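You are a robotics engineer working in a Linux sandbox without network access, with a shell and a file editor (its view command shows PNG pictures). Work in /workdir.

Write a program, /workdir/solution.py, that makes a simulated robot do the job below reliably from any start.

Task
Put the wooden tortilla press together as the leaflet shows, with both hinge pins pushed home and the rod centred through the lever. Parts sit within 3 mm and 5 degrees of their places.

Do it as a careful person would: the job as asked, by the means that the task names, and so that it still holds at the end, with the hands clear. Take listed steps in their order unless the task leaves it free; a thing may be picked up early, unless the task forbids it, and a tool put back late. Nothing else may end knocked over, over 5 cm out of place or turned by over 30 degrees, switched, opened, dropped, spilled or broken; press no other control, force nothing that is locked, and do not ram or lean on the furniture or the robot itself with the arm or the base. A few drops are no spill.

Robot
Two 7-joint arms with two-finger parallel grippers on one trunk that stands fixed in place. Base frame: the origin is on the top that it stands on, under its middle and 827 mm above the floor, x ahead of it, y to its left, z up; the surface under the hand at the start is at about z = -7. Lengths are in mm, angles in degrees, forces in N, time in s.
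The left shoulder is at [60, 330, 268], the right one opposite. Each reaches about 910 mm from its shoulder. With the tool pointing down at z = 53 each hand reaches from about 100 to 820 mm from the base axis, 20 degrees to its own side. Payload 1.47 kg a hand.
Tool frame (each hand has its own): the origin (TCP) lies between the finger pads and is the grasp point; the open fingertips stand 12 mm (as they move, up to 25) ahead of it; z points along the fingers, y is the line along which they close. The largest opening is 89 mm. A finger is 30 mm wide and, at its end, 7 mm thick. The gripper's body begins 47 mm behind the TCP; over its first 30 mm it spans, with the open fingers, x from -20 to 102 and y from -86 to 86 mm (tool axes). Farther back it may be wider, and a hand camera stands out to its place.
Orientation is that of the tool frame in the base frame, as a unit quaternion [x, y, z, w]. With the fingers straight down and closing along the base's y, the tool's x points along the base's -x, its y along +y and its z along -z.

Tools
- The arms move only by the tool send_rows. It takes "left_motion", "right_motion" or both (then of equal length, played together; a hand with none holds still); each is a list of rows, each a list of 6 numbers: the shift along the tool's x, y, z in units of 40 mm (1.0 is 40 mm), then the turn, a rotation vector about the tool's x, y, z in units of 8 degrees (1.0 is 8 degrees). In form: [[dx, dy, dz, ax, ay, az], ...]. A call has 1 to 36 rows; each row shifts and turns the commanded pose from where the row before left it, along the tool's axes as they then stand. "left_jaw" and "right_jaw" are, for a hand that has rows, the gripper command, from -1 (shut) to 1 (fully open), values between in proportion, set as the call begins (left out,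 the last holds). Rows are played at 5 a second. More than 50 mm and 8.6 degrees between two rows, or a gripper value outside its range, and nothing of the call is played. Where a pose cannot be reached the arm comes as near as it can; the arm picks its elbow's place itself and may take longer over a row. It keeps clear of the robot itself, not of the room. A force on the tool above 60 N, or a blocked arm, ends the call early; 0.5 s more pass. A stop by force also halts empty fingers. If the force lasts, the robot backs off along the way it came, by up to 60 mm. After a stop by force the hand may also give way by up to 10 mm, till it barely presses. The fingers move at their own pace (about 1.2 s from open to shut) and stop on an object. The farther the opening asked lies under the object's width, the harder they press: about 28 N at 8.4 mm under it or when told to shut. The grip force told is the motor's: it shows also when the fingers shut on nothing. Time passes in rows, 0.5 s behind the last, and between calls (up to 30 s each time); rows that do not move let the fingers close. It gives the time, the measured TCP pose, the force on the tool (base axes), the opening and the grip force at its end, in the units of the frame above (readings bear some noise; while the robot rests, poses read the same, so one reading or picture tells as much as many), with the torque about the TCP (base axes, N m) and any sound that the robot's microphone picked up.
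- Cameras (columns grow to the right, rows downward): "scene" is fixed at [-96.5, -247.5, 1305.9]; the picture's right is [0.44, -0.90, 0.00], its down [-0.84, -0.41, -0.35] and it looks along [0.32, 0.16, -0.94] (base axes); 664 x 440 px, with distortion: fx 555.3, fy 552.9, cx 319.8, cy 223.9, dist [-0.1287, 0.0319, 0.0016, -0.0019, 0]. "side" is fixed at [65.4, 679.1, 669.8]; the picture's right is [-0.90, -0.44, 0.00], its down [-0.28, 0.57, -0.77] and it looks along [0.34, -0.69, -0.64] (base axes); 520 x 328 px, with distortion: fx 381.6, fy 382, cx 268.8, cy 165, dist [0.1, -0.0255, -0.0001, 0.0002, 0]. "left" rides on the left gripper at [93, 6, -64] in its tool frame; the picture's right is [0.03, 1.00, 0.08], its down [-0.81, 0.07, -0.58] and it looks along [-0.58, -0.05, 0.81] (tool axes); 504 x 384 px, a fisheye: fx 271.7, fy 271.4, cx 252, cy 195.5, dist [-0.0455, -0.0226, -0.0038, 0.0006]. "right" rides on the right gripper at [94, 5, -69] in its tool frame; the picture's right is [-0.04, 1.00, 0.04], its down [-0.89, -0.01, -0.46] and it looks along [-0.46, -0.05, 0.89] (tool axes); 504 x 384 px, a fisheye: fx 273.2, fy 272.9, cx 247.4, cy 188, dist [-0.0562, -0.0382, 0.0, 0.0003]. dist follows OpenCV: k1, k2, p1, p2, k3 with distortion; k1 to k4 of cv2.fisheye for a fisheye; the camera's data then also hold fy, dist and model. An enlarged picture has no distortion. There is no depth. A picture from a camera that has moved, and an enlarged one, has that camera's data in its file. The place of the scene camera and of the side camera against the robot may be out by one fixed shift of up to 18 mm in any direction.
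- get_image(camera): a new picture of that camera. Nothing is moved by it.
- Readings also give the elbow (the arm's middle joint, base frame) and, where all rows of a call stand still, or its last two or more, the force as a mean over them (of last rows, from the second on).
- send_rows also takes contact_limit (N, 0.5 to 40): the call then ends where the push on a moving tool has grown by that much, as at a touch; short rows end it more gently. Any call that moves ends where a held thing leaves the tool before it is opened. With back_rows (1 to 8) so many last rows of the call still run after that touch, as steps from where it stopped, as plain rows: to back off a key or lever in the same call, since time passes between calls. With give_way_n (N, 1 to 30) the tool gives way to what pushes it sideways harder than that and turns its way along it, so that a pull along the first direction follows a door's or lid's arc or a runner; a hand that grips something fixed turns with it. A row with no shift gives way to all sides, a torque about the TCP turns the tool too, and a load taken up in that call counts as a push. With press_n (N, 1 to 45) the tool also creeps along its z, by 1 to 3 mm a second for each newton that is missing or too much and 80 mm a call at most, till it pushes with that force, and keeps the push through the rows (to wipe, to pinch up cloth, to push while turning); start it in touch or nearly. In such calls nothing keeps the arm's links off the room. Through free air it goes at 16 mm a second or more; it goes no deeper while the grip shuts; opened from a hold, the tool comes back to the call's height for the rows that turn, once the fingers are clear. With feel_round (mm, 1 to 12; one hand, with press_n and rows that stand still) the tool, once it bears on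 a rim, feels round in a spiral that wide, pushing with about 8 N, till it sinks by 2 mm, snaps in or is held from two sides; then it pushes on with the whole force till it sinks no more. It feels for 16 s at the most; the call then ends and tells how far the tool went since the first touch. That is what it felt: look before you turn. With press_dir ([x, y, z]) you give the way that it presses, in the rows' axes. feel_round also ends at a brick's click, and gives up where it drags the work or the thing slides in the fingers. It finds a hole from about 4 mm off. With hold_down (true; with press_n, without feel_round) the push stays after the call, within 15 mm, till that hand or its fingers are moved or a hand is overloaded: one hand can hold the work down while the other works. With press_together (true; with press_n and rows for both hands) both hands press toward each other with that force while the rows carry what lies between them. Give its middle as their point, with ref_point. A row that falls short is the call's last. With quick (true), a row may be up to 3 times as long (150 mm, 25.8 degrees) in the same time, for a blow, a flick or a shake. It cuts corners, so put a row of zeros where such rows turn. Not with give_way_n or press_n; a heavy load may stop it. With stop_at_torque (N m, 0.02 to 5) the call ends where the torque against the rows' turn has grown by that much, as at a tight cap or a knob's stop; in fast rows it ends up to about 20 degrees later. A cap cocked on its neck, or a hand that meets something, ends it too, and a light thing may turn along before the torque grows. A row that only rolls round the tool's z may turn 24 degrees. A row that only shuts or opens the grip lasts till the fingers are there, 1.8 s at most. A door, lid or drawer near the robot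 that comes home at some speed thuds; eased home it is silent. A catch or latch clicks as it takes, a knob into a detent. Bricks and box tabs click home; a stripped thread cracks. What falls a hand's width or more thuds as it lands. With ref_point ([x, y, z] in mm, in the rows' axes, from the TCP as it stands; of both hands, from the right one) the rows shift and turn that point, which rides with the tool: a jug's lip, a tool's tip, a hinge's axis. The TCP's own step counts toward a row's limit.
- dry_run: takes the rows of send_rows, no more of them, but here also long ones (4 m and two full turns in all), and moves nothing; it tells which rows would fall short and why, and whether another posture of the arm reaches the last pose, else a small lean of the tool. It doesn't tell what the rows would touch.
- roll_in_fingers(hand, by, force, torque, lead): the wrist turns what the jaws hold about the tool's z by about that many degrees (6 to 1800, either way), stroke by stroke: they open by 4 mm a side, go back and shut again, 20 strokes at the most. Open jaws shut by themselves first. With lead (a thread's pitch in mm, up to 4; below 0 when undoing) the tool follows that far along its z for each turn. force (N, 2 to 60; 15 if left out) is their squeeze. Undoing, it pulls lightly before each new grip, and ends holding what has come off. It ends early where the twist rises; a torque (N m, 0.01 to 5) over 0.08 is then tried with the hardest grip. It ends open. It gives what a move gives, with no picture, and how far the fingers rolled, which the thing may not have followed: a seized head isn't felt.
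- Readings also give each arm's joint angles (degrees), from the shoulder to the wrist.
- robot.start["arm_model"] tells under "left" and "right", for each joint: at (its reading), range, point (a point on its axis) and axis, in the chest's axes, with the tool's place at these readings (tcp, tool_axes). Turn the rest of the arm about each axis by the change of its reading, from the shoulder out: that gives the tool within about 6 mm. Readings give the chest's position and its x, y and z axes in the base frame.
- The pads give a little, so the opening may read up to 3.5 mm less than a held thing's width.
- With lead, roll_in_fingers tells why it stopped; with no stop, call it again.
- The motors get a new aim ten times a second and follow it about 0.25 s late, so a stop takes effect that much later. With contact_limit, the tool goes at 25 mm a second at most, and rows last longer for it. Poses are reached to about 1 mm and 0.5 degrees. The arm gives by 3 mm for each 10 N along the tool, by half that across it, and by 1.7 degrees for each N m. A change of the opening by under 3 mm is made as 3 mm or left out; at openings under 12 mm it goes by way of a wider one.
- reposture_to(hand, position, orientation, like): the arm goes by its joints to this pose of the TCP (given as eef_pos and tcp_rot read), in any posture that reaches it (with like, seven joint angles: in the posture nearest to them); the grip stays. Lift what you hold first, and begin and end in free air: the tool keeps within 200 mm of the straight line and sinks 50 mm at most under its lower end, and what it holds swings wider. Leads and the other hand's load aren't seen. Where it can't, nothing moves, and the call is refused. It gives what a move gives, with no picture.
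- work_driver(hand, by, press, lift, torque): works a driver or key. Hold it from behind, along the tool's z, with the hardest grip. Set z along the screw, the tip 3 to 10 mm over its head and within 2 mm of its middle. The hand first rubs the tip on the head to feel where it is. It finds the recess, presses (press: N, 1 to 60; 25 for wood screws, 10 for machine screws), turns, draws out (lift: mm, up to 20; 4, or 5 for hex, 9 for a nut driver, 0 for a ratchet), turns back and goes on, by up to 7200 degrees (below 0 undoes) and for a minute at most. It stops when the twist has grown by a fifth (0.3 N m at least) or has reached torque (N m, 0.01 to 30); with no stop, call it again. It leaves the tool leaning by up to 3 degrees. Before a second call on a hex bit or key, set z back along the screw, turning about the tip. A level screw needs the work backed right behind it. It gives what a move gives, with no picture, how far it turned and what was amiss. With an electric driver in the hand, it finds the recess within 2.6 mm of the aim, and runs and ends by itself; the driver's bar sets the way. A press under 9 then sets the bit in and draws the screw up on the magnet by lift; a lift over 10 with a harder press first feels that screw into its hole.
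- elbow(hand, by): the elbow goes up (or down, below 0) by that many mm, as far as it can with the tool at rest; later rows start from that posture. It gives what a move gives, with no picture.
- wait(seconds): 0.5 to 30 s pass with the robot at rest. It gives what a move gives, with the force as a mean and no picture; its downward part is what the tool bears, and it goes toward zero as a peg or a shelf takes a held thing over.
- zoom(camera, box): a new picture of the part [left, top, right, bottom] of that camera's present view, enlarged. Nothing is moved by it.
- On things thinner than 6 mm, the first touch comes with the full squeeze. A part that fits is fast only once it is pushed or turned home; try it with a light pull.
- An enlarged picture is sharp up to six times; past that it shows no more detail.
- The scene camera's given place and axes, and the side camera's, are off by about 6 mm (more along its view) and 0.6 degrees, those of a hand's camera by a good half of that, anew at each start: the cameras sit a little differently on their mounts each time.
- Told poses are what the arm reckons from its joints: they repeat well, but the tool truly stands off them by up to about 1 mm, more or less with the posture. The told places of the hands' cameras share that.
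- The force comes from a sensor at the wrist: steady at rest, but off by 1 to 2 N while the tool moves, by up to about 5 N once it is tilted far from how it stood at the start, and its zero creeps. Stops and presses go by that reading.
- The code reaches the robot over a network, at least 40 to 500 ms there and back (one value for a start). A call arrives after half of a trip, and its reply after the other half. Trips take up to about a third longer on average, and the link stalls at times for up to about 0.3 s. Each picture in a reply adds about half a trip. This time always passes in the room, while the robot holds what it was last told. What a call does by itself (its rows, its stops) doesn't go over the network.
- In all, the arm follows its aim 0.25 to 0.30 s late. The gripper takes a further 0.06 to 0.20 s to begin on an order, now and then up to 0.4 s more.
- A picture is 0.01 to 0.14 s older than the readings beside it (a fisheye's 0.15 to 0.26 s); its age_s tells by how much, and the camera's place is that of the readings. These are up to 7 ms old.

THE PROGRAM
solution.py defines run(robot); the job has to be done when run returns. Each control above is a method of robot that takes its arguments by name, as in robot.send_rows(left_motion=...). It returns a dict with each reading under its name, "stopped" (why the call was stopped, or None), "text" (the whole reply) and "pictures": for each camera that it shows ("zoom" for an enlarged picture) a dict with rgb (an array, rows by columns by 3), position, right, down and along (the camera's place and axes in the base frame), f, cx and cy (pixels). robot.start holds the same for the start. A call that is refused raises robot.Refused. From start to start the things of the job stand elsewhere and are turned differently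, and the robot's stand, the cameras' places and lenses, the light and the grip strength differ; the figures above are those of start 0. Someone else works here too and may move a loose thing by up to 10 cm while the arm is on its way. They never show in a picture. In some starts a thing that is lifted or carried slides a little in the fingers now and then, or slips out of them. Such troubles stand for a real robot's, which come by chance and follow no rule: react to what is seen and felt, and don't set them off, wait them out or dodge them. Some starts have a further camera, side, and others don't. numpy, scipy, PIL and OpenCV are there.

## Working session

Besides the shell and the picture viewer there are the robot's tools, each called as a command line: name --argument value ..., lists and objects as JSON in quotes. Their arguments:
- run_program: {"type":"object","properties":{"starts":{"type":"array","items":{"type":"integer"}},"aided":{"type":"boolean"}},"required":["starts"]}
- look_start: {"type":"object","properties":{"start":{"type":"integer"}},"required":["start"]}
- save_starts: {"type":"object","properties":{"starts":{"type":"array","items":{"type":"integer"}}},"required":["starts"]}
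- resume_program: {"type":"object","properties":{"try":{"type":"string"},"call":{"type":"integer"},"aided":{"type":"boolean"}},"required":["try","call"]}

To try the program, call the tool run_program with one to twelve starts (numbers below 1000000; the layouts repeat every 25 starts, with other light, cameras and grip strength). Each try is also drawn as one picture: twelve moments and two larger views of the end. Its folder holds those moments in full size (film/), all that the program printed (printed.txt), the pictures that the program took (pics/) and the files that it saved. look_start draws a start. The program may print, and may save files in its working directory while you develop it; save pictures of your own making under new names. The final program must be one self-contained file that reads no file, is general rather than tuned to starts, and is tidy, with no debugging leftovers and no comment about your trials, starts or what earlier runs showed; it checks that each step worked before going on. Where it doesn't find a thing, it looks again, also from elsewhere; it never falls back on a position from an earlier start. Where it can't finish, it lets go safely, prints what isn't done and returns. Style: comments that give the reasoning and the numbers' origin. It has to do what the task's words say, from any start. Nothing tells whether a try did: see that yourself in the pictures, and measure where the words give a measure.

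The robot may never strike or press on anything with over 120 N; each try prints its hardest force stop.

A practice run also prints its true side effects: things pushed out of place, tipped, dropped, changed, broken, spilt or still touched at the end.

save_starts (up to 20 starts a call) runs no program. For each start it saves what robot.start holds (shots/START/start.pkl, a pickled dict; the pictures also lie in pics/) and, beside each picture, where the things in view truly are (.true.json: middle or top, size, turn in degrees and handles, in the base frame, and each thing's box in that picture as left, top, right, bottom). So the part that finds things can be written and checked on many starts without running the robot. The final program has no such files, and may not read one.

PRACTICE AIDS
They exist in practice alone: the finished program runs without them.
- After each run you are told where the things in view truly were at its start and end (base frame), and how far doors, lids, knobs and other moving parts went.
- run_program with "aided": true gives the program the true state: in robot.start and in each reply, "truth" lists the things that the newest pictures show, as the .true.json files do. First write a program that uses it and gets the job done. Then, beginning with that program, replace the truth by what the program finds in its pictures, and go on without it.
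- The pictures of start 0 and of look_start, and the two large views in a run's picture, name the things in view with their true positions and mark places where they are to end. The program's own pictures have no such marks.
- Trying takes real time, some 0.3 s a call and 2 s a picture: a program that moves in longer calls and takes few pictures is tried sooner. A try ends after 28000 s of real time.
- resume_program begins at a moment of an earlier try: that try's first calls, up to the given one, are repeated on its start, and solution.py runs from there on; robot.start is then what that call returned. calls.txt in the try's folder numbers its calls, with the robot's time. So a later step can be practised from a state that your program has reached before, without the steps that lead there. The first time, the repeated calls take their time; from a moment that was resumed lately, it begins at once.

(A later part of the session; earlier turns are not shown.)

View /workdir/v/a.png

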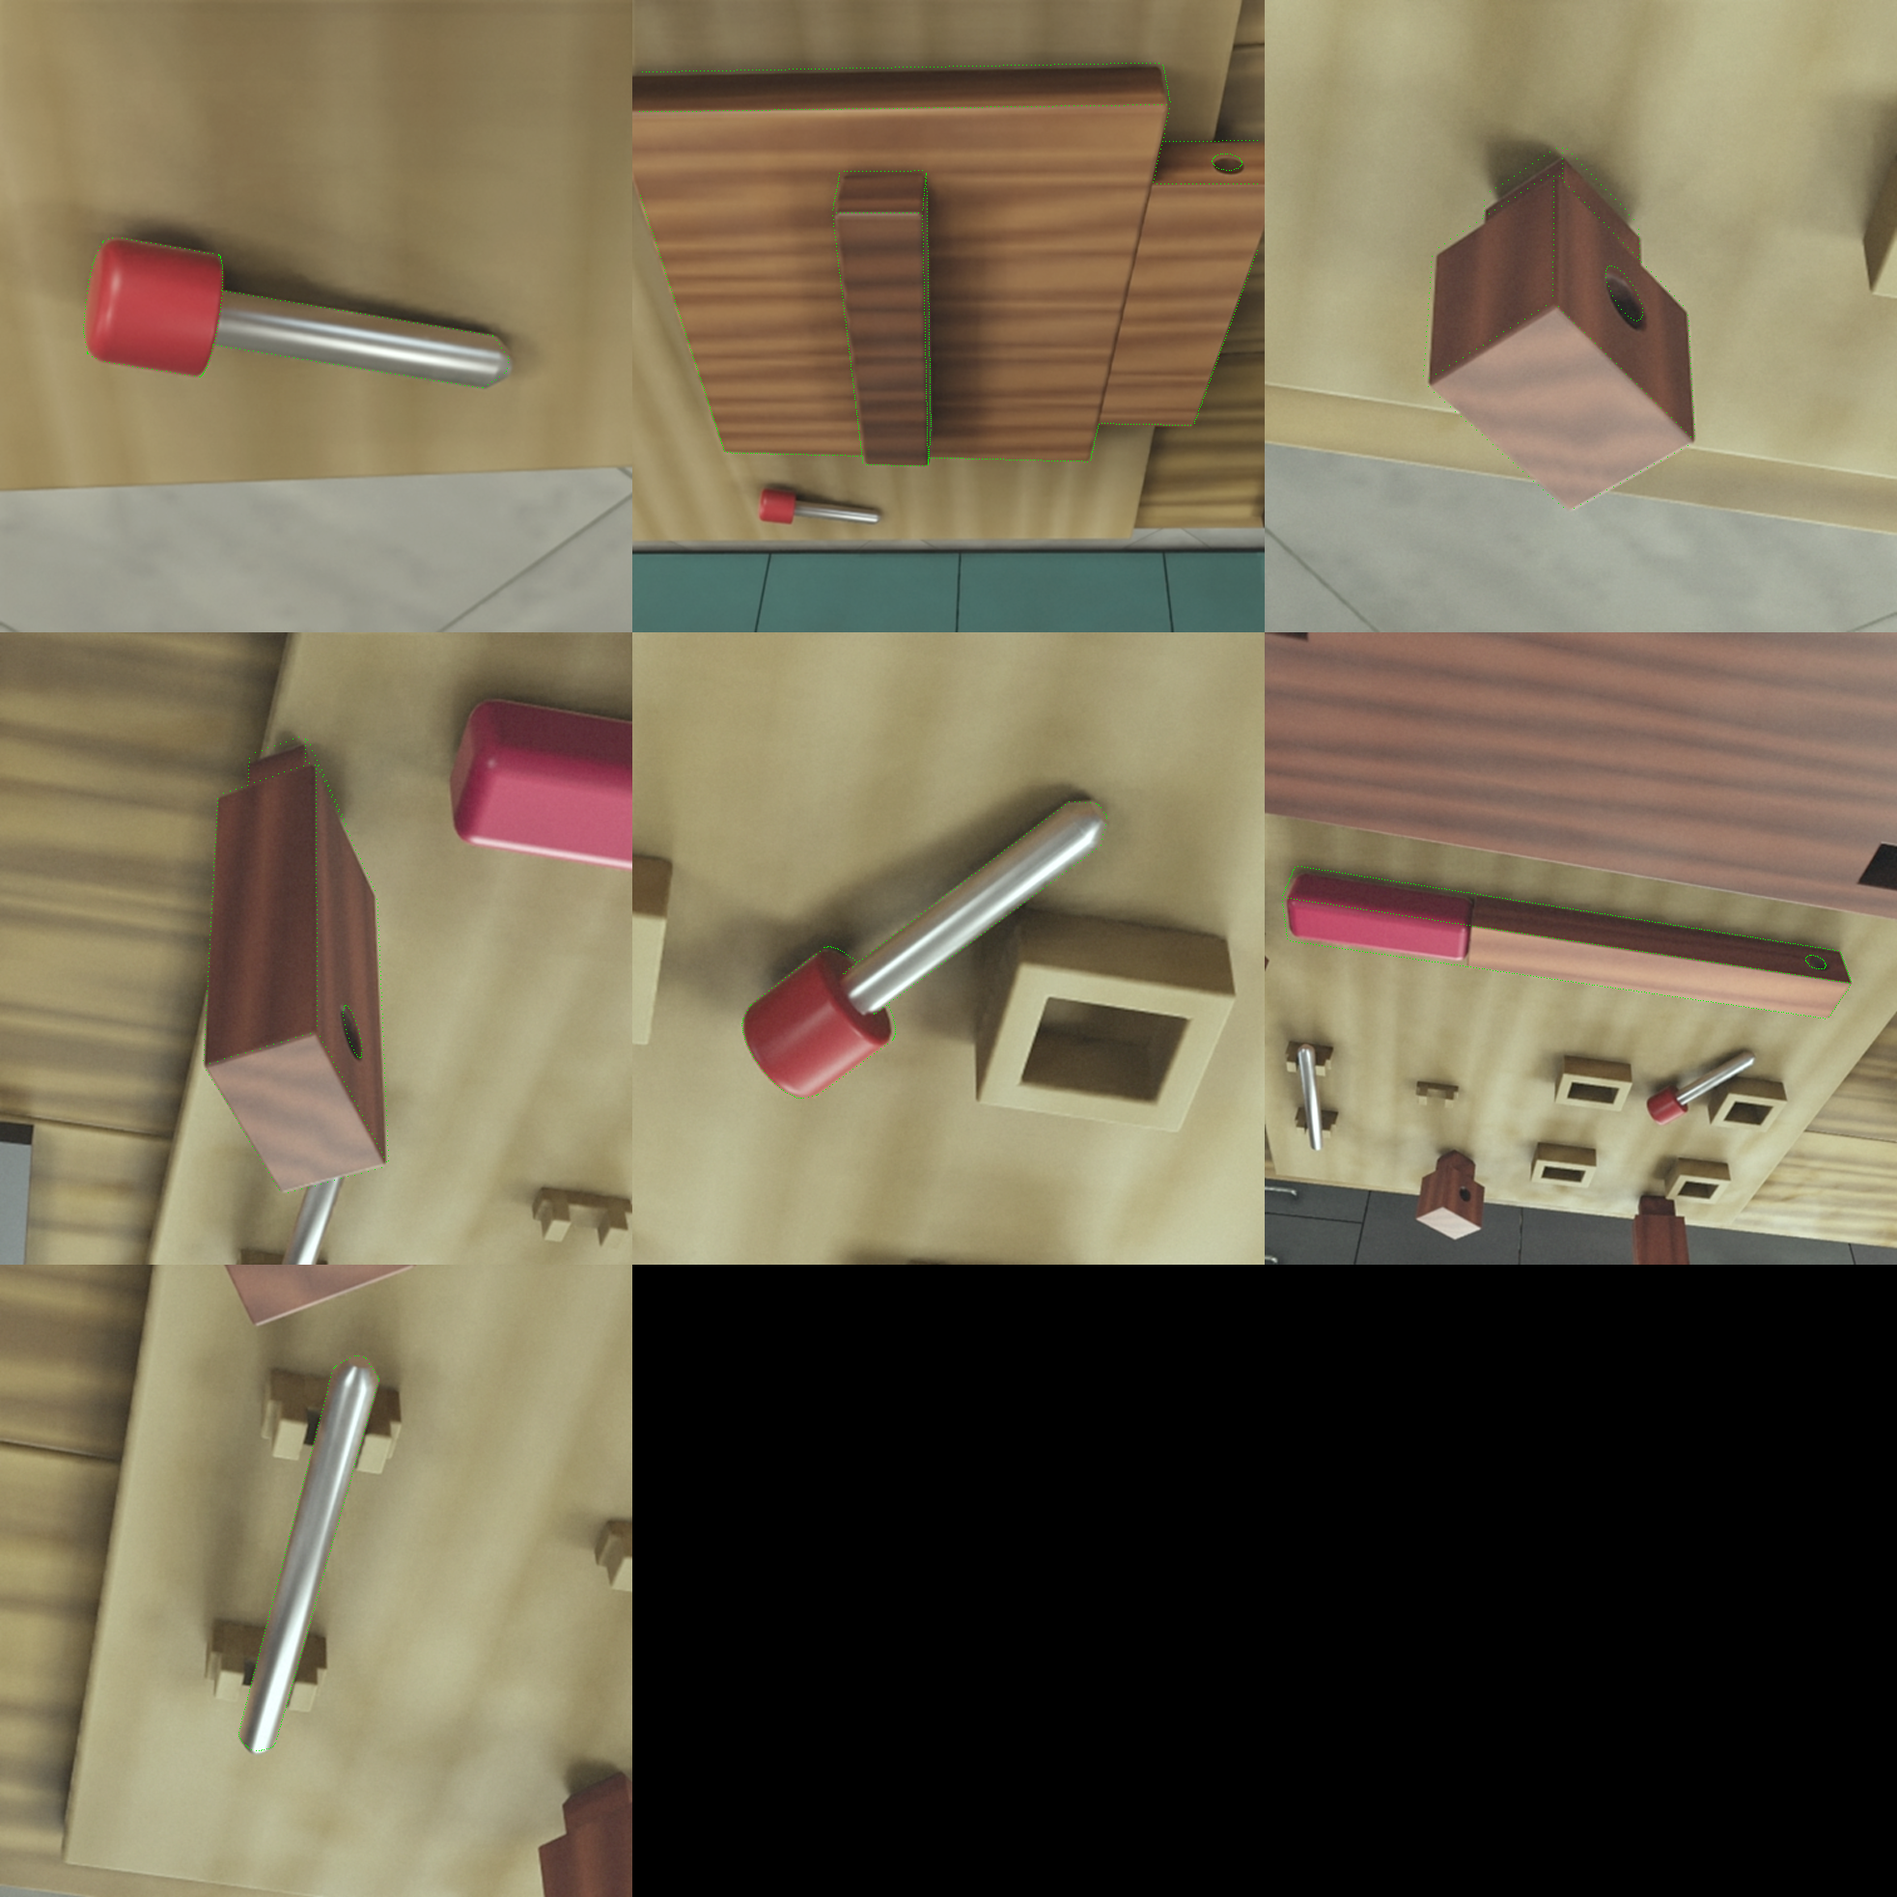

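```bash
cd /workdir && ls -R src dev && cat src/a_geom.py src/b_shapes.py
```

```text
dev:
ba.pkl
ba0.py
base.py
cal.py
cal1.pkl
cal1.py
cal2.py
cal3.py
collect.py
dims.py
lib0.py
mvs0.py
px.py
t_box.py
t_ik.py

src:
a_geom.py
b_shapes.py
c_arm.py
d_vision.py
import itertools

import cv2
import numpy as np
from scipy.ndimage import gaussian_filter1d, maximum_filter1d
from scipy.optimize import least_squares
from scipy.spatial.transform import Rotation

HANDS = ("left", "right")
X, Y, Z = np.eye(3)


# ---------------------------------------------------------------------------
# Poses: 4x4 matrices, lengths in mm, angles in degrees
# ---------------------------------------------------------------------------

def pose(axes=None, at=(0, 0, 0)):
    T = np.eye(4)
    if axes is not None:
        T[:3, :3] = axes
    T[:3, 3] = at
    return T


def shift(x=0.0, y=0.0, z=0.0):
    return pose(at=(x, y, z))


def turn(axis, degrees):
    return pose(Rotation.from_rotvec(np.asarray(axis) * np.radians(degrees)).as_matrix())


def nudge(step):
    """The pose of a shift (3 numbers) with a rotation vector in degrees (3 more)."""
    return pose(Rotation.from_rotvec(np.radians(step[3:6])).as_matrix(), step[:3])


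def inv(T):
    return pose(T[:3, :3].T, -T[:3, :3].T @ T[:3, 3])


def carry(T, points):
    return np.asarray(points, float) @ T[:3, :3].T + T[:3, 3]


def unit(v):
    return v / np.maximum(np.linalg.norm(v, axis=-1, keepdims=True), 1e-9)


def offset(A, B):
    """The nudge that takes pose A to pose B, in A's axes."""
    D = inv(A) @ B
    return np.r_[D[:3, 3], np.degrees(Rotation.from_matrix(D[:3, :3]).as_rotvec())]


def gap(A, B):
    """Distance and angle between two poses."""
    d = offset(A, B)
    return np.linalg.norm(d[:3]), np.linalg.norm(d[3:])


# ---------------------------------------------------------------------------
# Shapes
# ---------------------------------------------------------------------------

def box(x, y, z):
    """Low and high corner; each extent is (low, high), or one number for +- that much."""
    return np.array([(-e, e) if np.isscalar(e) else sorted(e) for e in (x, y, z)], float).T


def dots(start, end, spacing=1.2):
    """Points along a line, short of its ends, with the line's direction."""
    start, end = np.array(start, float), np.array(end, float)
    count = max(2, int(np.linalg.norm(end - start) / spacing) - 1)
    points = np.linspace(start, end, count + 2)[1:-1]
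    return np.c_[points, np.tile(unit(end - start), (count, 1))]


def box_distance(points, boxes):
    """Signed distance of each point to the nearest of some boxes."""
    out = np.abs(points[..., None, :] - boxes.mean(1)) - (boxes[:, 1] - boxes[:, 0]) / 2
    return (np.linalg.norm(np.maximum(out, 0), axis=-1) + np.minimum(out.max(-1), 0)).min(-1)


def behind(points, eye, boxes):
    """Which points some boxes hide from the eye."""
    way = eye - points
    way = np.where(np.abs(way) < 1e-9, 1e-9, way)
    t = (boxes[None] - points[:, None, None]) / way[:, None, None]
    enter, leave = t.min(2).max(2), t.max(2).min(2)
    return ((enter < leave) & (leave > 0) & (enter < 1)).any(1)


class Joinery:
    """A shape made of boxes. `bores` run along x: (half length, y, z, radius).
    `mortises` are flat boxes that mark rectangular openings in a top face."""

    def __init__(self, scale, boxes, bores=(), mortises=(), paint=None):
        self.boxes = np.array(boxes) * scale
        self.paint = paint and (paint[0], paint[1] * scale)
        found = [self._creases(b) for b in self.boxes]
        for low, high in np.array(mortises).reshape(-1, 2, 3) * scale:
            corners = [low, (high[0], low[1], low[2]), high, (low[0], high[1], low[2])]
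            found += [dots(corners[i - 1], corners[i], 0.6) for i in range(4)]
        angle = np.radians(np.arange(0, 360, 10))
        for half, y, z, radius in np.array(bores).reshape(-1, 4) * scale:
            for x in (-half, half):
                found.append(np.c_[0 * angle + x, y + radius * np.cos(angle), z + radius * np.sin(angle),
                                   0 * angle, -np.sin(angle), np.cos(angle)])
        self.lines = np.vstack(found)

    def _creases(self, corners):
        """A box's edges, less the stretches where it merges with another: round a real
        crease one or three of the four quadrants are wood."""
        found = []
        for axis, first, second in itertools.product(range(3), (0, 1), (0, 1)):
            u, v = (axis + 1) % 3, (axis + 2) % 3
            ends = corners.copy()
            ends[:, u], ends[:, v] = corners[first, u], corners[second, v]
            line = dots(*ends)
            filled = sum(box_distance(line[:, :3] + a * np.eye(3)[u] + b * np.eye(3)[v], self.boxes) < 0
                         for a in (-0.1, 0.1) for b in (-0.1, 0.1))
            found.append(line[filled % 2 == 1])
        return np.vstack(found)

    def outline(self, eye):
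        """Rows of point and direction for the edges seen from the eye."""
        return self.lines[~behind(self.lines[:, :3], eye, self.boxes + [[0.02], [-0.02]])]


class Turned:
    """A shape turned about x, from its profile of (x, radius)."""

    def __init__(self, scale, profile, boxes, paint=None):
        self.profile = np.array(profile, float) * scale
        self.boxes = np.array(boxes) * scale
        self.paint = paint and (paint[0], paint[1] * scale)

    def outline(self, eye):
        """The silhouette: where each cone of the profile turns away from the eye, and the
        arcs of the rims that join those lines."""
        away, bearing = np.hypot(eye[1], eye[2]), np.arctan2(eye[2], eye[1])
        steps = np.diff(self.profile, axis=0)
        x, radius = self.profile[:-1].T
        facing = (radius + steps[:, 1] / np.maximum(steps[:, 0], 1e-6) * (eye[0] - x)) / away
        limb = np.arccos(np.clip(facing, -1, 1))
        found = [np.empty((0, 6))]
        for i, side in itertools.product(range(len(steps)), (-1, 1)):
            angle = bearing + side * limb[i]
            if abs(facing[i]) < 1:
                found.append(dots(*[(a, r * np.cos(angle), r * np.sin(angle))
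                                    for a, r in self.profile[i:i + 2]], 0.7))
            if i:
                count = int(abs(limb[i] - limb[i - 1]) * radius[i] / 0.5)
                arc = bearing + side * np.linspace(limb[i - 1], limb[i], count + 2)[1:-1]
                found.append(np.c_[0 * arc + x[i], radius[i] * np.cos(arc), radius[i] * np.sin(arc),
                                   0 * arc, -np.sin(arc), np.cos(arc)])
        lines = np.vstack(found)
        ray = lines[:, None, :3] + unit(eye - lines[:, :3])[:, None] * np.arange(1, 60, 2.0)[:, None]
        skin = np.interp(ray[..., 0], *self.profile.T, left=0, right=0)
        return lines[(np.hypot(ray[..., 1], ray[..., 2]) > skin - 0.2).all(1)]


class Lines:
    """Edges that are always in sight."""

    paint = None

    def __init__(self, segments):
        self.lines = np.vstack([dots(a, b, 0.5) for a, b in segments])

    def outline(self, eye):
        return self.lines


class Thing:
    """A shape at a pose."""

    def __init__(self, kind, shape, T):
        self.kind, self.shape, self.T = kind, shape, T

    def distance(self, points):
        return box_distance(carry(inv(self.T), points), self.shape.boxes)

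    def hides(self, points, eye):
        back = inv(self.T)
        return behind(carry(back, points), carry(back, eye), self.shape.boxes + [[0.3], [-0.3]])


RED, STEEL = 0, 1


def make_shapes(s):
    """The press's parts, measured in enlarged pictures. A kit's sizes all go with one
    factor s (1 for a 270 mm base). In the finished press all parts have the base's axes:
    x across, y toward the hinge, z up. Each origin is the middle of the part's extent."""
    return {
        "base": Joinery(s, [box(90, 135, 15)], mortises=[
            box((side * a, side * b), y, (15, 15)) for side in (-1, 1)
            for a, b, y in ((59.4, 76.6, (100.1, 121.5)), (16.2, 29.5, (-124.6, -99.2)))]),
        "short post": Joinery(s, [box(12, 17, (-6, 24)), box(8, 10, (-24, -6))], [(12, 0, 6, 4.6)]),
        "tall post": Joinery(s, [box(10, 17, (-28, 46)), box(6, 12, (-46, -28))], [(10, 0, 29, 4.6)]),
        "plate": Joinery(s, [box(80, (-104.5, 65), (-23, 1)), box(55, (65, 104.5), (-23, 1)),
                             box(60, (-35, -7), (1, 23))], [(55, 89.5, -11, 4.6)]),
        "lever": Joinery(s, [box(11.5, 123.5, 11)], [(11.5, -109, 0, 4.6)],
                         paint=(RED, box(8, (58, 119), (11, 11)))),
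        "pin": Turned(s, [(-33, 0), (-33, 6.5), (-32.3, 8.3), (-30.5, 9), (-15, 9), (-15, 4), (30, 4),
                          (33, 1.5), (33, 0)],
                      [box((-33, -15), 9, 9), box((-15, 33), 4, 4)], (RED, box((-30, -18), 6, 0))),
        "rod": Turned(s, [(-47, 0), (-47, 1.5), (-44, 4), (44, 4), (47, 1.5), (47, 0)],
                      [box(47, 4, 4)], (STEEL, box(42, 2, 0))),
        "board": Joinery(s, [box(390, 165, (-10, 0))]),
    }


def fingertip(width):
    """How far the fingertips stand ahead of the TCP: they swing on 52 mm links that are
    upright at an opening of 20 mm."""
    return 25.3 - 52 + np.sqrt(52 ** 2 - (width / 2 - 10) ** 2)


def finger_boxes(width):
    """Pads, their backing, and the links up to the gripper's body, in the tool frame."""
    w, tip = width / 2, fingertip(width)
    return np.array([b for side in (-1, 1) for b in (
        box(15.3, (side * w, side * (w + 7.5)), (tip - 39, tip)),
        box(8, (side * w, side * (w + 15)), (tip - 45, tip - 9)),
        box(14, (side * w, side * (w + 17)), (tip - 75, tip - 39)),
        box(8, (side * w, side * (w + 28)), (tip - 80, tip - 46)),
        box(8, (side * w, side * min(w + 51, 87)), (tip - 90, tip - 56)))])


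def open_finger_outline(width):
    """The open fingers' silhouette as a hand camera sees it (tool frame), fitted once
    together with views of the base from many sides."""
    def at(x, y, z, side):
        return x, side * (width / 2 + y), z
    return Lines([(at(*a, side), at(*b, side)) for side in (-1, 1) for a, b in (
        ((15, 7.77, 8.5), (15, 7.77, 1.5)), ((6.88, 14.82, -1.5), (6.88, 14.82, -17.5)),
        ((10, 0.86, 12.18), (-10, 0.86, 12.18)), ((-16.36, 0.86, 7.5), (-16.36, 0.86, -12.5)),
        ((14.18, 2.4, 11.66), (14.18, 7.2, 11.66)))])
```

```bash
cd /workdir && cat src/c_arm.py src/d_vision.py
```

```text
# ---------------------------------------------------------------------------
# Arm kinematics
# ---------------------------------------------------------------------------

class Arm:
    """Kinematics from robot.start["arm_model"]. Left to itself the elbow wanders low and
    into joint limits, so each posture is chosen here and handed to reposture_to."""

    SWIVELS = np.arange(-75.0, 76.0, 15.0)  # tried values of joint 3, the spare freedom

    def __init__(self, model, chest):
        self.at = np.array(model["at"])
        self.low, self.high = np.array(model["range"]).T
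        self.points = carry(chest, model["point"])
        self.axes = unit(np.array(model["axis"])) @ chest[:3, :3].T
        self.tool = chest @ pose(np.array(model["tool_axes"]).T, model["tcp"])
        self.cross = np.array([np.cross(np.eye(3), a) for a in self.axes])

    def forward(self, q):
        """Tool poses, joint places and joint axes for a batch of postures."""
        angle = np.radians(np.atleast_2d(q) - self.at)[:, :, None, None]
        spins = np.eye(3) + np.sin(angle) * self.cross + (1 - np.cos(angle)) * (self.cross @ self.cross)
        R, t = np.tile(np.eye(3), (len(angle), 1, 1)), np.zeros((len(angle), 3))
        points, axes = [], []
        for j in range(7):
            points.append(R @ self.points[j] + t)
            axes.append(R @ self.axes[j])
            R = R @ spins[:, j]
            t = points[j] - R @ self.points[j]
        T = np.tile(np.eye(4), (len(angle), 1, 1))
        T[:, :3, :3], T[:, :3, 3] = R, t
        return T @ self.tool, np.stack(points, 1), np.stack(axes, 1)

    def _newton(self, q, goal, rounds):
        free = [0, 1, 3, 4, 5, 6]
        q = q.copy()
        for _ in range(rounds):
            T, points, axes = self.forward(q)
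            twist = Rotation.from_matrix(goal[:3, :3] @ T[:, :3, :3].transpose(0, 2, 1)).as_rotvec()
            error = np.c_[(goal[:3, 3] - T[:, :3, 3]) / 300, twist]  # 300 mm weigh as a radian
            if np.abs(error).max() < 1e-4:
                break
            J = np.concatenate([np.cross(axes, T[:, None, :3, 3] - points) / 300, axes], 2)[:, free]
            step = np.linalg.solve(J @ J.transpose(0, 2, 1) + 1e-3 * np.eye(6), J @ error[..., None])[..., 0]
            q[:, free] += np.degrees(step / np.maximum(1, np.abs(step).max(1, keepdims=True) / 0.5))
        return q, np.abs(error).max(1) < 3e-3

    def solve(self, path, near=None):
        """The best posture from which the poses of `path` can be passed in turn, and its
        cost; (None, inf) if there is none. `near` favours little joint travel."""
        reach = path[0][:2, 3] - self.points[0, :2]
        bearing = np.degrees(np.arctan2(reach[1], reach[0])) * self.axes[0, 2]
        q = np.array([[bearing - 0.8 * s, -15, s, 110, 0, 70, roll]
                      for s in self.SWIVELS for roll in (-90, 90)])
        cost = np.zeros(len(q))
        first = None
        for goal in path:
            q, reached = self._newton(q, goal, 25 if first is None else 8)
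            if first is None:
                first = q = (q + 180) % 360 - 180
            margin = np.minimum(q - self.low, self.high - q)
            joints = self.forward(q)[1]
            elbow = joints[:, 3] - self.points[0]
            inward = np.maximum(0, -elbow[:, 1] * np.sign(self.points[0, 1]) - 120)
            # Joint 4 under 30 degrees is an almost stretched arm, where rows go astray.
            here = (np.maximum(0, 1 - margin / 45) ** 2).sum(1) * 3 + (q[:, 2] / 70) ** 2 \
                + (inward / 150) ** 2 + np.maximum(0, (55 - q[:, 3]) / 20) ** 2
            good = reached & (margin.min(1) > 7) & (q[:, 3] > 30) & (joints[:, 3, 2] > 270)
            cost = np.maximum(cost, np.where(good, here, np.inf))
        if near is not None:
            cost = cost + np.abs(first - near).max(1) / 200
        best = cost.argmin()
        return (first[best], cost[best]) if np.isfinite(cost[best]) else (None, np.inf)


# ---------------------------------------------------------------------------
# Fitting shapes to the edges in pictures
# ---------------------------------------------------------------------------

def camera_pose(picture):
    axes = np.stack([picture["right"], picture["down"], picture["along"]], 1)
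    return pose(Rotation.from_matrix(axes).as_matrix(), picture["position"])


class View:
    """An enlarged (so undistorted) picture from a hand's camera."""

    # Brightness and two colour differences of the logarithm: shade drops out of the last
    # two, and they count double because the wood's grain is mostly in the first.
    MIX = np.array([[0.3, 0.5, 0.2], [2.0, -2.0, 0.0], [0.0, 1.2, -1.2]], np.float32)

    def __init__(self, picture, tool, mount, width):
        self.tool, self.T, self.width = tool, tool @ mount, width
        self.f = picture["f"]
        self.centre = np.array([picture["cx"], picture["cy"]]) - 0.5  # told from the pixel's corner
        self.rgb = picture["rgb"]
        self.image = np.log(self.rgb.astype(np.float32) + 15) @ self.MIX.T

    def pixels(self, points):
        p = carry(inv(self.T), points)
        return p[..., :2] / np.maximum(p[..., 2:], 1.0) * self.f + self.centre

    def shows(self, points, others=(), fingers=True):
        """Which points are in the frame and hidden neither by a finger nor by a thing."""
        uv = self.pixels(points)
        seen = ((uv > 5) & (uv < np.array(self.image.shape[1::-1]) - 6)).all(1)
        eye, back = self.T[:3, 3], inv(self.tool)
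        if fingers:
            body = box((-20, 32), 51, (-90, -46))
            gripper = np.r_[finger_boxes(self.width) + [[-0.4], [0.4]], [body]]
            seen[seen] = ~behind(carry(back, points[seen]), carry(back, eye), gripper)
        # Set out from 2 mm toward the eye, or a thing's own support would hide its foot.
        lifted = points + 2 * unit(eye - points)
        for thing in others:
            if seen.any():
                seen[seen] = ~thing.hides(lifted[seen], eye)
        return seen

    def sample(self, uv):
        grid = uv.reshape(len(uv), -1, 2).astype(np.float32)
        values = cv2.remap(self.image, grid, None, cv2.INTER_LINEAR, borderMode=cv2.BORDER_REPLICATE)
        return values.reshape(uv.shape[:-1] + (3,))


def paints(colours):
    """How red and how steel-grey colours are, 0 to 1. The reddest wood has about 2.3 times
    as much red as green, the paint 3 times and more; no wood is colourless."""
    red = np.clip(colours[..., 1] - np.maximum(colours[..., 2], 0) - 1.0, 0, 1)
    steel = np.clip(1.5 - (np.abs(colours[..., 1]) / 2 + np.abs(colours[..., 2])) / 0.25, 0, 1)
    return np.stack([red, steel], -1)


class Evidence:
    """For points on a shape's outline, how sharp an edge the pictures show at each
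    distance across it."""

    def __init__(self, shape, T, views, reach, others=(), most=260):
        self.bin = min(0.1, reach / 30)
        self.across = np.arange(-round(reach / self.bin), round(reach / self.bin) + 1) * self.bin
        parts = [self._look(shape, T, view, reach, others, most) for view in views]
        parts = [p for p in parts if p] or [(np.empty((0, 3)),) * 2 + (np.empty(0), np.empty((0, len(self.across))))]
        self.points, self.normals, self.pixel, self.edges = (np.concatenate(p) for p in zip(*parts))

    def _look(self, shape, T, view, reach, others, most):
        eye = carry(inv(T), view.T[:3, 3])
        lines = shape.outline(eye)
        lines = lines[view.shows(carry(T, lines[:, :3]), others, not isinstance(shape, Lines))]
        normals = np.cross(unit(lines[:, :3] - eye), lines[:, 3:])
        keep = np.flatnonzero(np.linalg.norm(normals, axis=1) > 0.25)  # not seen end on
        if len(keep) < 6:
            return None
        keep = keep[np.linspace(0, len(keep) - 1, min(most, len(keep))).astype(int)]
        points, normals = lines[keep, :3], unit(normals[keep])
        uv = view.pixels(carry(T, points))
        along = unit(view.pixels(carry(T, points + 0.1 * lines[keep, 3:])) - uv)
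        across = along[:, ::-1] * [1, -1]
        per_mm = ((view.pixels(carry(T, points + 0.1 * normals)) - uv) * across).sum(1) / 0.1
        across, pixel = across * np.sign(per_mm)[:, None], 1 / np.abs(per_mm)
        span = int(reach / pixel.min()) + 7
        grid = uv[:, None, None] + np.arange(-span, span + 1)[:, None, None] * across[:, None, None] \
            + np.arange(-3, 4, 1.5)[:, None] * along[:, None, None]
        profile = view.sample(grid).mean(2)
        # Grain and shadows are soft: what is as steep at three times the blur is no edge.
        fine, soft = (np.linalg.norm(gaussian_filter1d(profile, blur, axis=1, order=1, mode="nearest"), axis=2)
                      for blur in (0.9, 2.7))
        before, here, after = fine[:, :-2], fine[:, 1:-1], fine[:, 2:]
        i, k = np.nonzero((here >= before) & (here > after))
        bend = np.minimum(before[i, k] - 2 * here[i, k] + after[i, k], -1e-9)
        place = (k + 1 - span + 0.5 * (before[i, k] - after[i, k]) / bend) * pixel[i]
        sharp = np.maximum(here[i, k] - soft[i, k + 1], 0) ** 2
        column = np.round((place - self.across[0]) / self.bin).astype(int)
        inside = (column >= 0) & (column < len(self.across))
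        edges = np.zeros((len(points), len(self.across)), np.float32)
        edges[i[inside], column[inside]] = (sharp / (sharp + 0.02 ** 2))[inside]  # half at a 10 % step
        return points, normals, pixel, edges

    def slopes(self, about):
        """How far each point moves across its edge per mm, per degree and per % of size."""
        arm = self.points - about
        return np.c_[self.normals, np.radians(np.cross(arm, self.normals)), (arm * self.normals).sum(1) / 100]

    def near(self, tolerance):
        return maximum_filter1d(self.edges, 2 * round(tolerance / self.bin) + 1, axis=1)

    def score(self, tolerance):
        """The share of the outline that lies on edges, less the share that would by chance."""
        if len(self.points) < 15:
            return 0.0
        near = self.near(tolerance)
        chance = near[:, np.abs(self.across) > 2 * tolerance].mean()
        return float((near[:, len(self.across) // 2].mean() - chance) / (1 - chance))

    def search(self, slopes, random):
        """The step, in units of its spread, that puts most points on edges: a cloud of
        guesses that is drawn together round its best."""
        some = np.linspace(0, len(slopes) - 1, min(450, len(slopes))).astype(int)
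        moves = (slopes[some] / self.bin).astype(np.float32)
        size = np.sqrt((slopes ** 2).sum(1).mean())
        guesses = random.normal(size=(4000, slopes.shape[1]))
        guesses[0] = 0
        for scatter in (0.4, 0.25, 0.15, 0.08, 0.04):
            tolerance = max(0.6 * scatter * size, 0.7 * np.median(self.pixel))
            table = gaussian_filter1d(self.near(tolerance)[some], tolerance / self.bin / 2, axis=1)
            table[:, [0, -1]] = table.mean(1, keepdims=True)
            columns = guesses.astype(np.float32) @ moves.T + len(self.across) / 2
            columns = np.clip(columns, 0, len(self.across) - 1).astype(np.int32)
            merit = table[np.arange(len(some)), columns].mean(1) - 0.002 * (guesses ** 2).sum(1)
            best = guesses[np.argsort(-merit)[:40]]
            guesses = np.repeat(best, 30, 0)
            guesses += scatter * random.normal(size=guesses.shape) * random.random((len(guesses), 1))
        return best[0]

    def settle(self, slopes, step, home, window):
        """Robust least squares from `step` onto the nearest edges, held lightly at `home`."""
        rows = np.arange(len(slopes))
        for narrow in (1.0, 0.7, 0.5, 0.4):
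            width = np.maximum(window * narrow, self.pixel)
            off = self.across - (slopes @ step)[:, None]
            column = (self.edges * np.exp(-0.5 * (off / width[:, None]) ** 2)).argmax(1)
            found, sharp = self.across[column], self.edges[rows, column]
            for _ in range(3):
                # Neighbouring points err alike, so each counts as if good to 0.5 mm + 2 pixels.
                weight = sharp / (1 + ((found - slopes @ step) / width) ** 2) ** 2 / (0.5 + 2 * self.pixel) ** 2
                step = np.linalg.solve((slopes.T * weight) @ slopes + np.eye(len(step)),
                                       (slopes.T * weight) @ found + home)
        return step


def freedom(T, frame, shifts, turns, size=0.0):
    """Spreads (mm along and degrees about the axes of `frame`, % of size) as the columns
    of the steps that a shape at pose T may take."""
    axes = T[:3, :3].T @ frame[:3, :3]
    steps = np.zeros((7, 7))
    steps[:3, :3], steps[3:6, 3:6], steps[6, 6] = axes * shifts, axes * turns, size
    return steps


def fit(shape, T, views, spread, others=(), about=(0, 0, 0), tolerance=0.6, search=True, most=260):
    """Move a shape from pose T, within `spread` about its point `about`, onto the edges in
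    the views. Gives its pose, its score (0 chance, 1 all edges there) and a size factor."""
    random = np.random.default_rng(0)
    gone, about, size = np.zeros(spread.shape[1]), np.array(about, float), 1.0
    for rough in ([True] if search else []) + [False]:
        reach = 5 * tolerance + (3 * np.abs(spread[:3]).max() + 1.5 * np.abs(spread[3:6]).max()) * rough
        seen = Evidence(shape, T, views, reach, others, most)
        if len(seen.points) < 15:
            return T, 0.0, 1.0
        slopes = seen.slopes(about) @ spread
        step = seen.search(slopes, random) if rough else np.r_[np.zeros(len(gone) - 1), gone[-1]]
        step = seen.settle(slopes, step, -np.r_[gone[:-1], 0], 1.6 * tolerance)
        move = spread @ step
        T, size = T @ pose(at=about) @ nudge(move) @ pose(at=-about), 1 + move[6] / 100
        gone = np.r_[gone[:-1] + step[:-1], step[-1]]
    return T, Evidence(shape, T, views, 6 * tolerance, others, most).score(tolerance), size


def painted(shape, T, views, others=()):
    """How well the shape's red or steel patch shows its colour, 0 to 1."""
    which, patch = shape.paint
    points = carry(T, np.linspace(*patch, 9))
    values = [paints(v.sample(v.pixels(points)))[v.shows(points, others), which] for v in views]
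    values = np.concatenate(values)
    return float(values.mean()) if len(values) else 0.0
```

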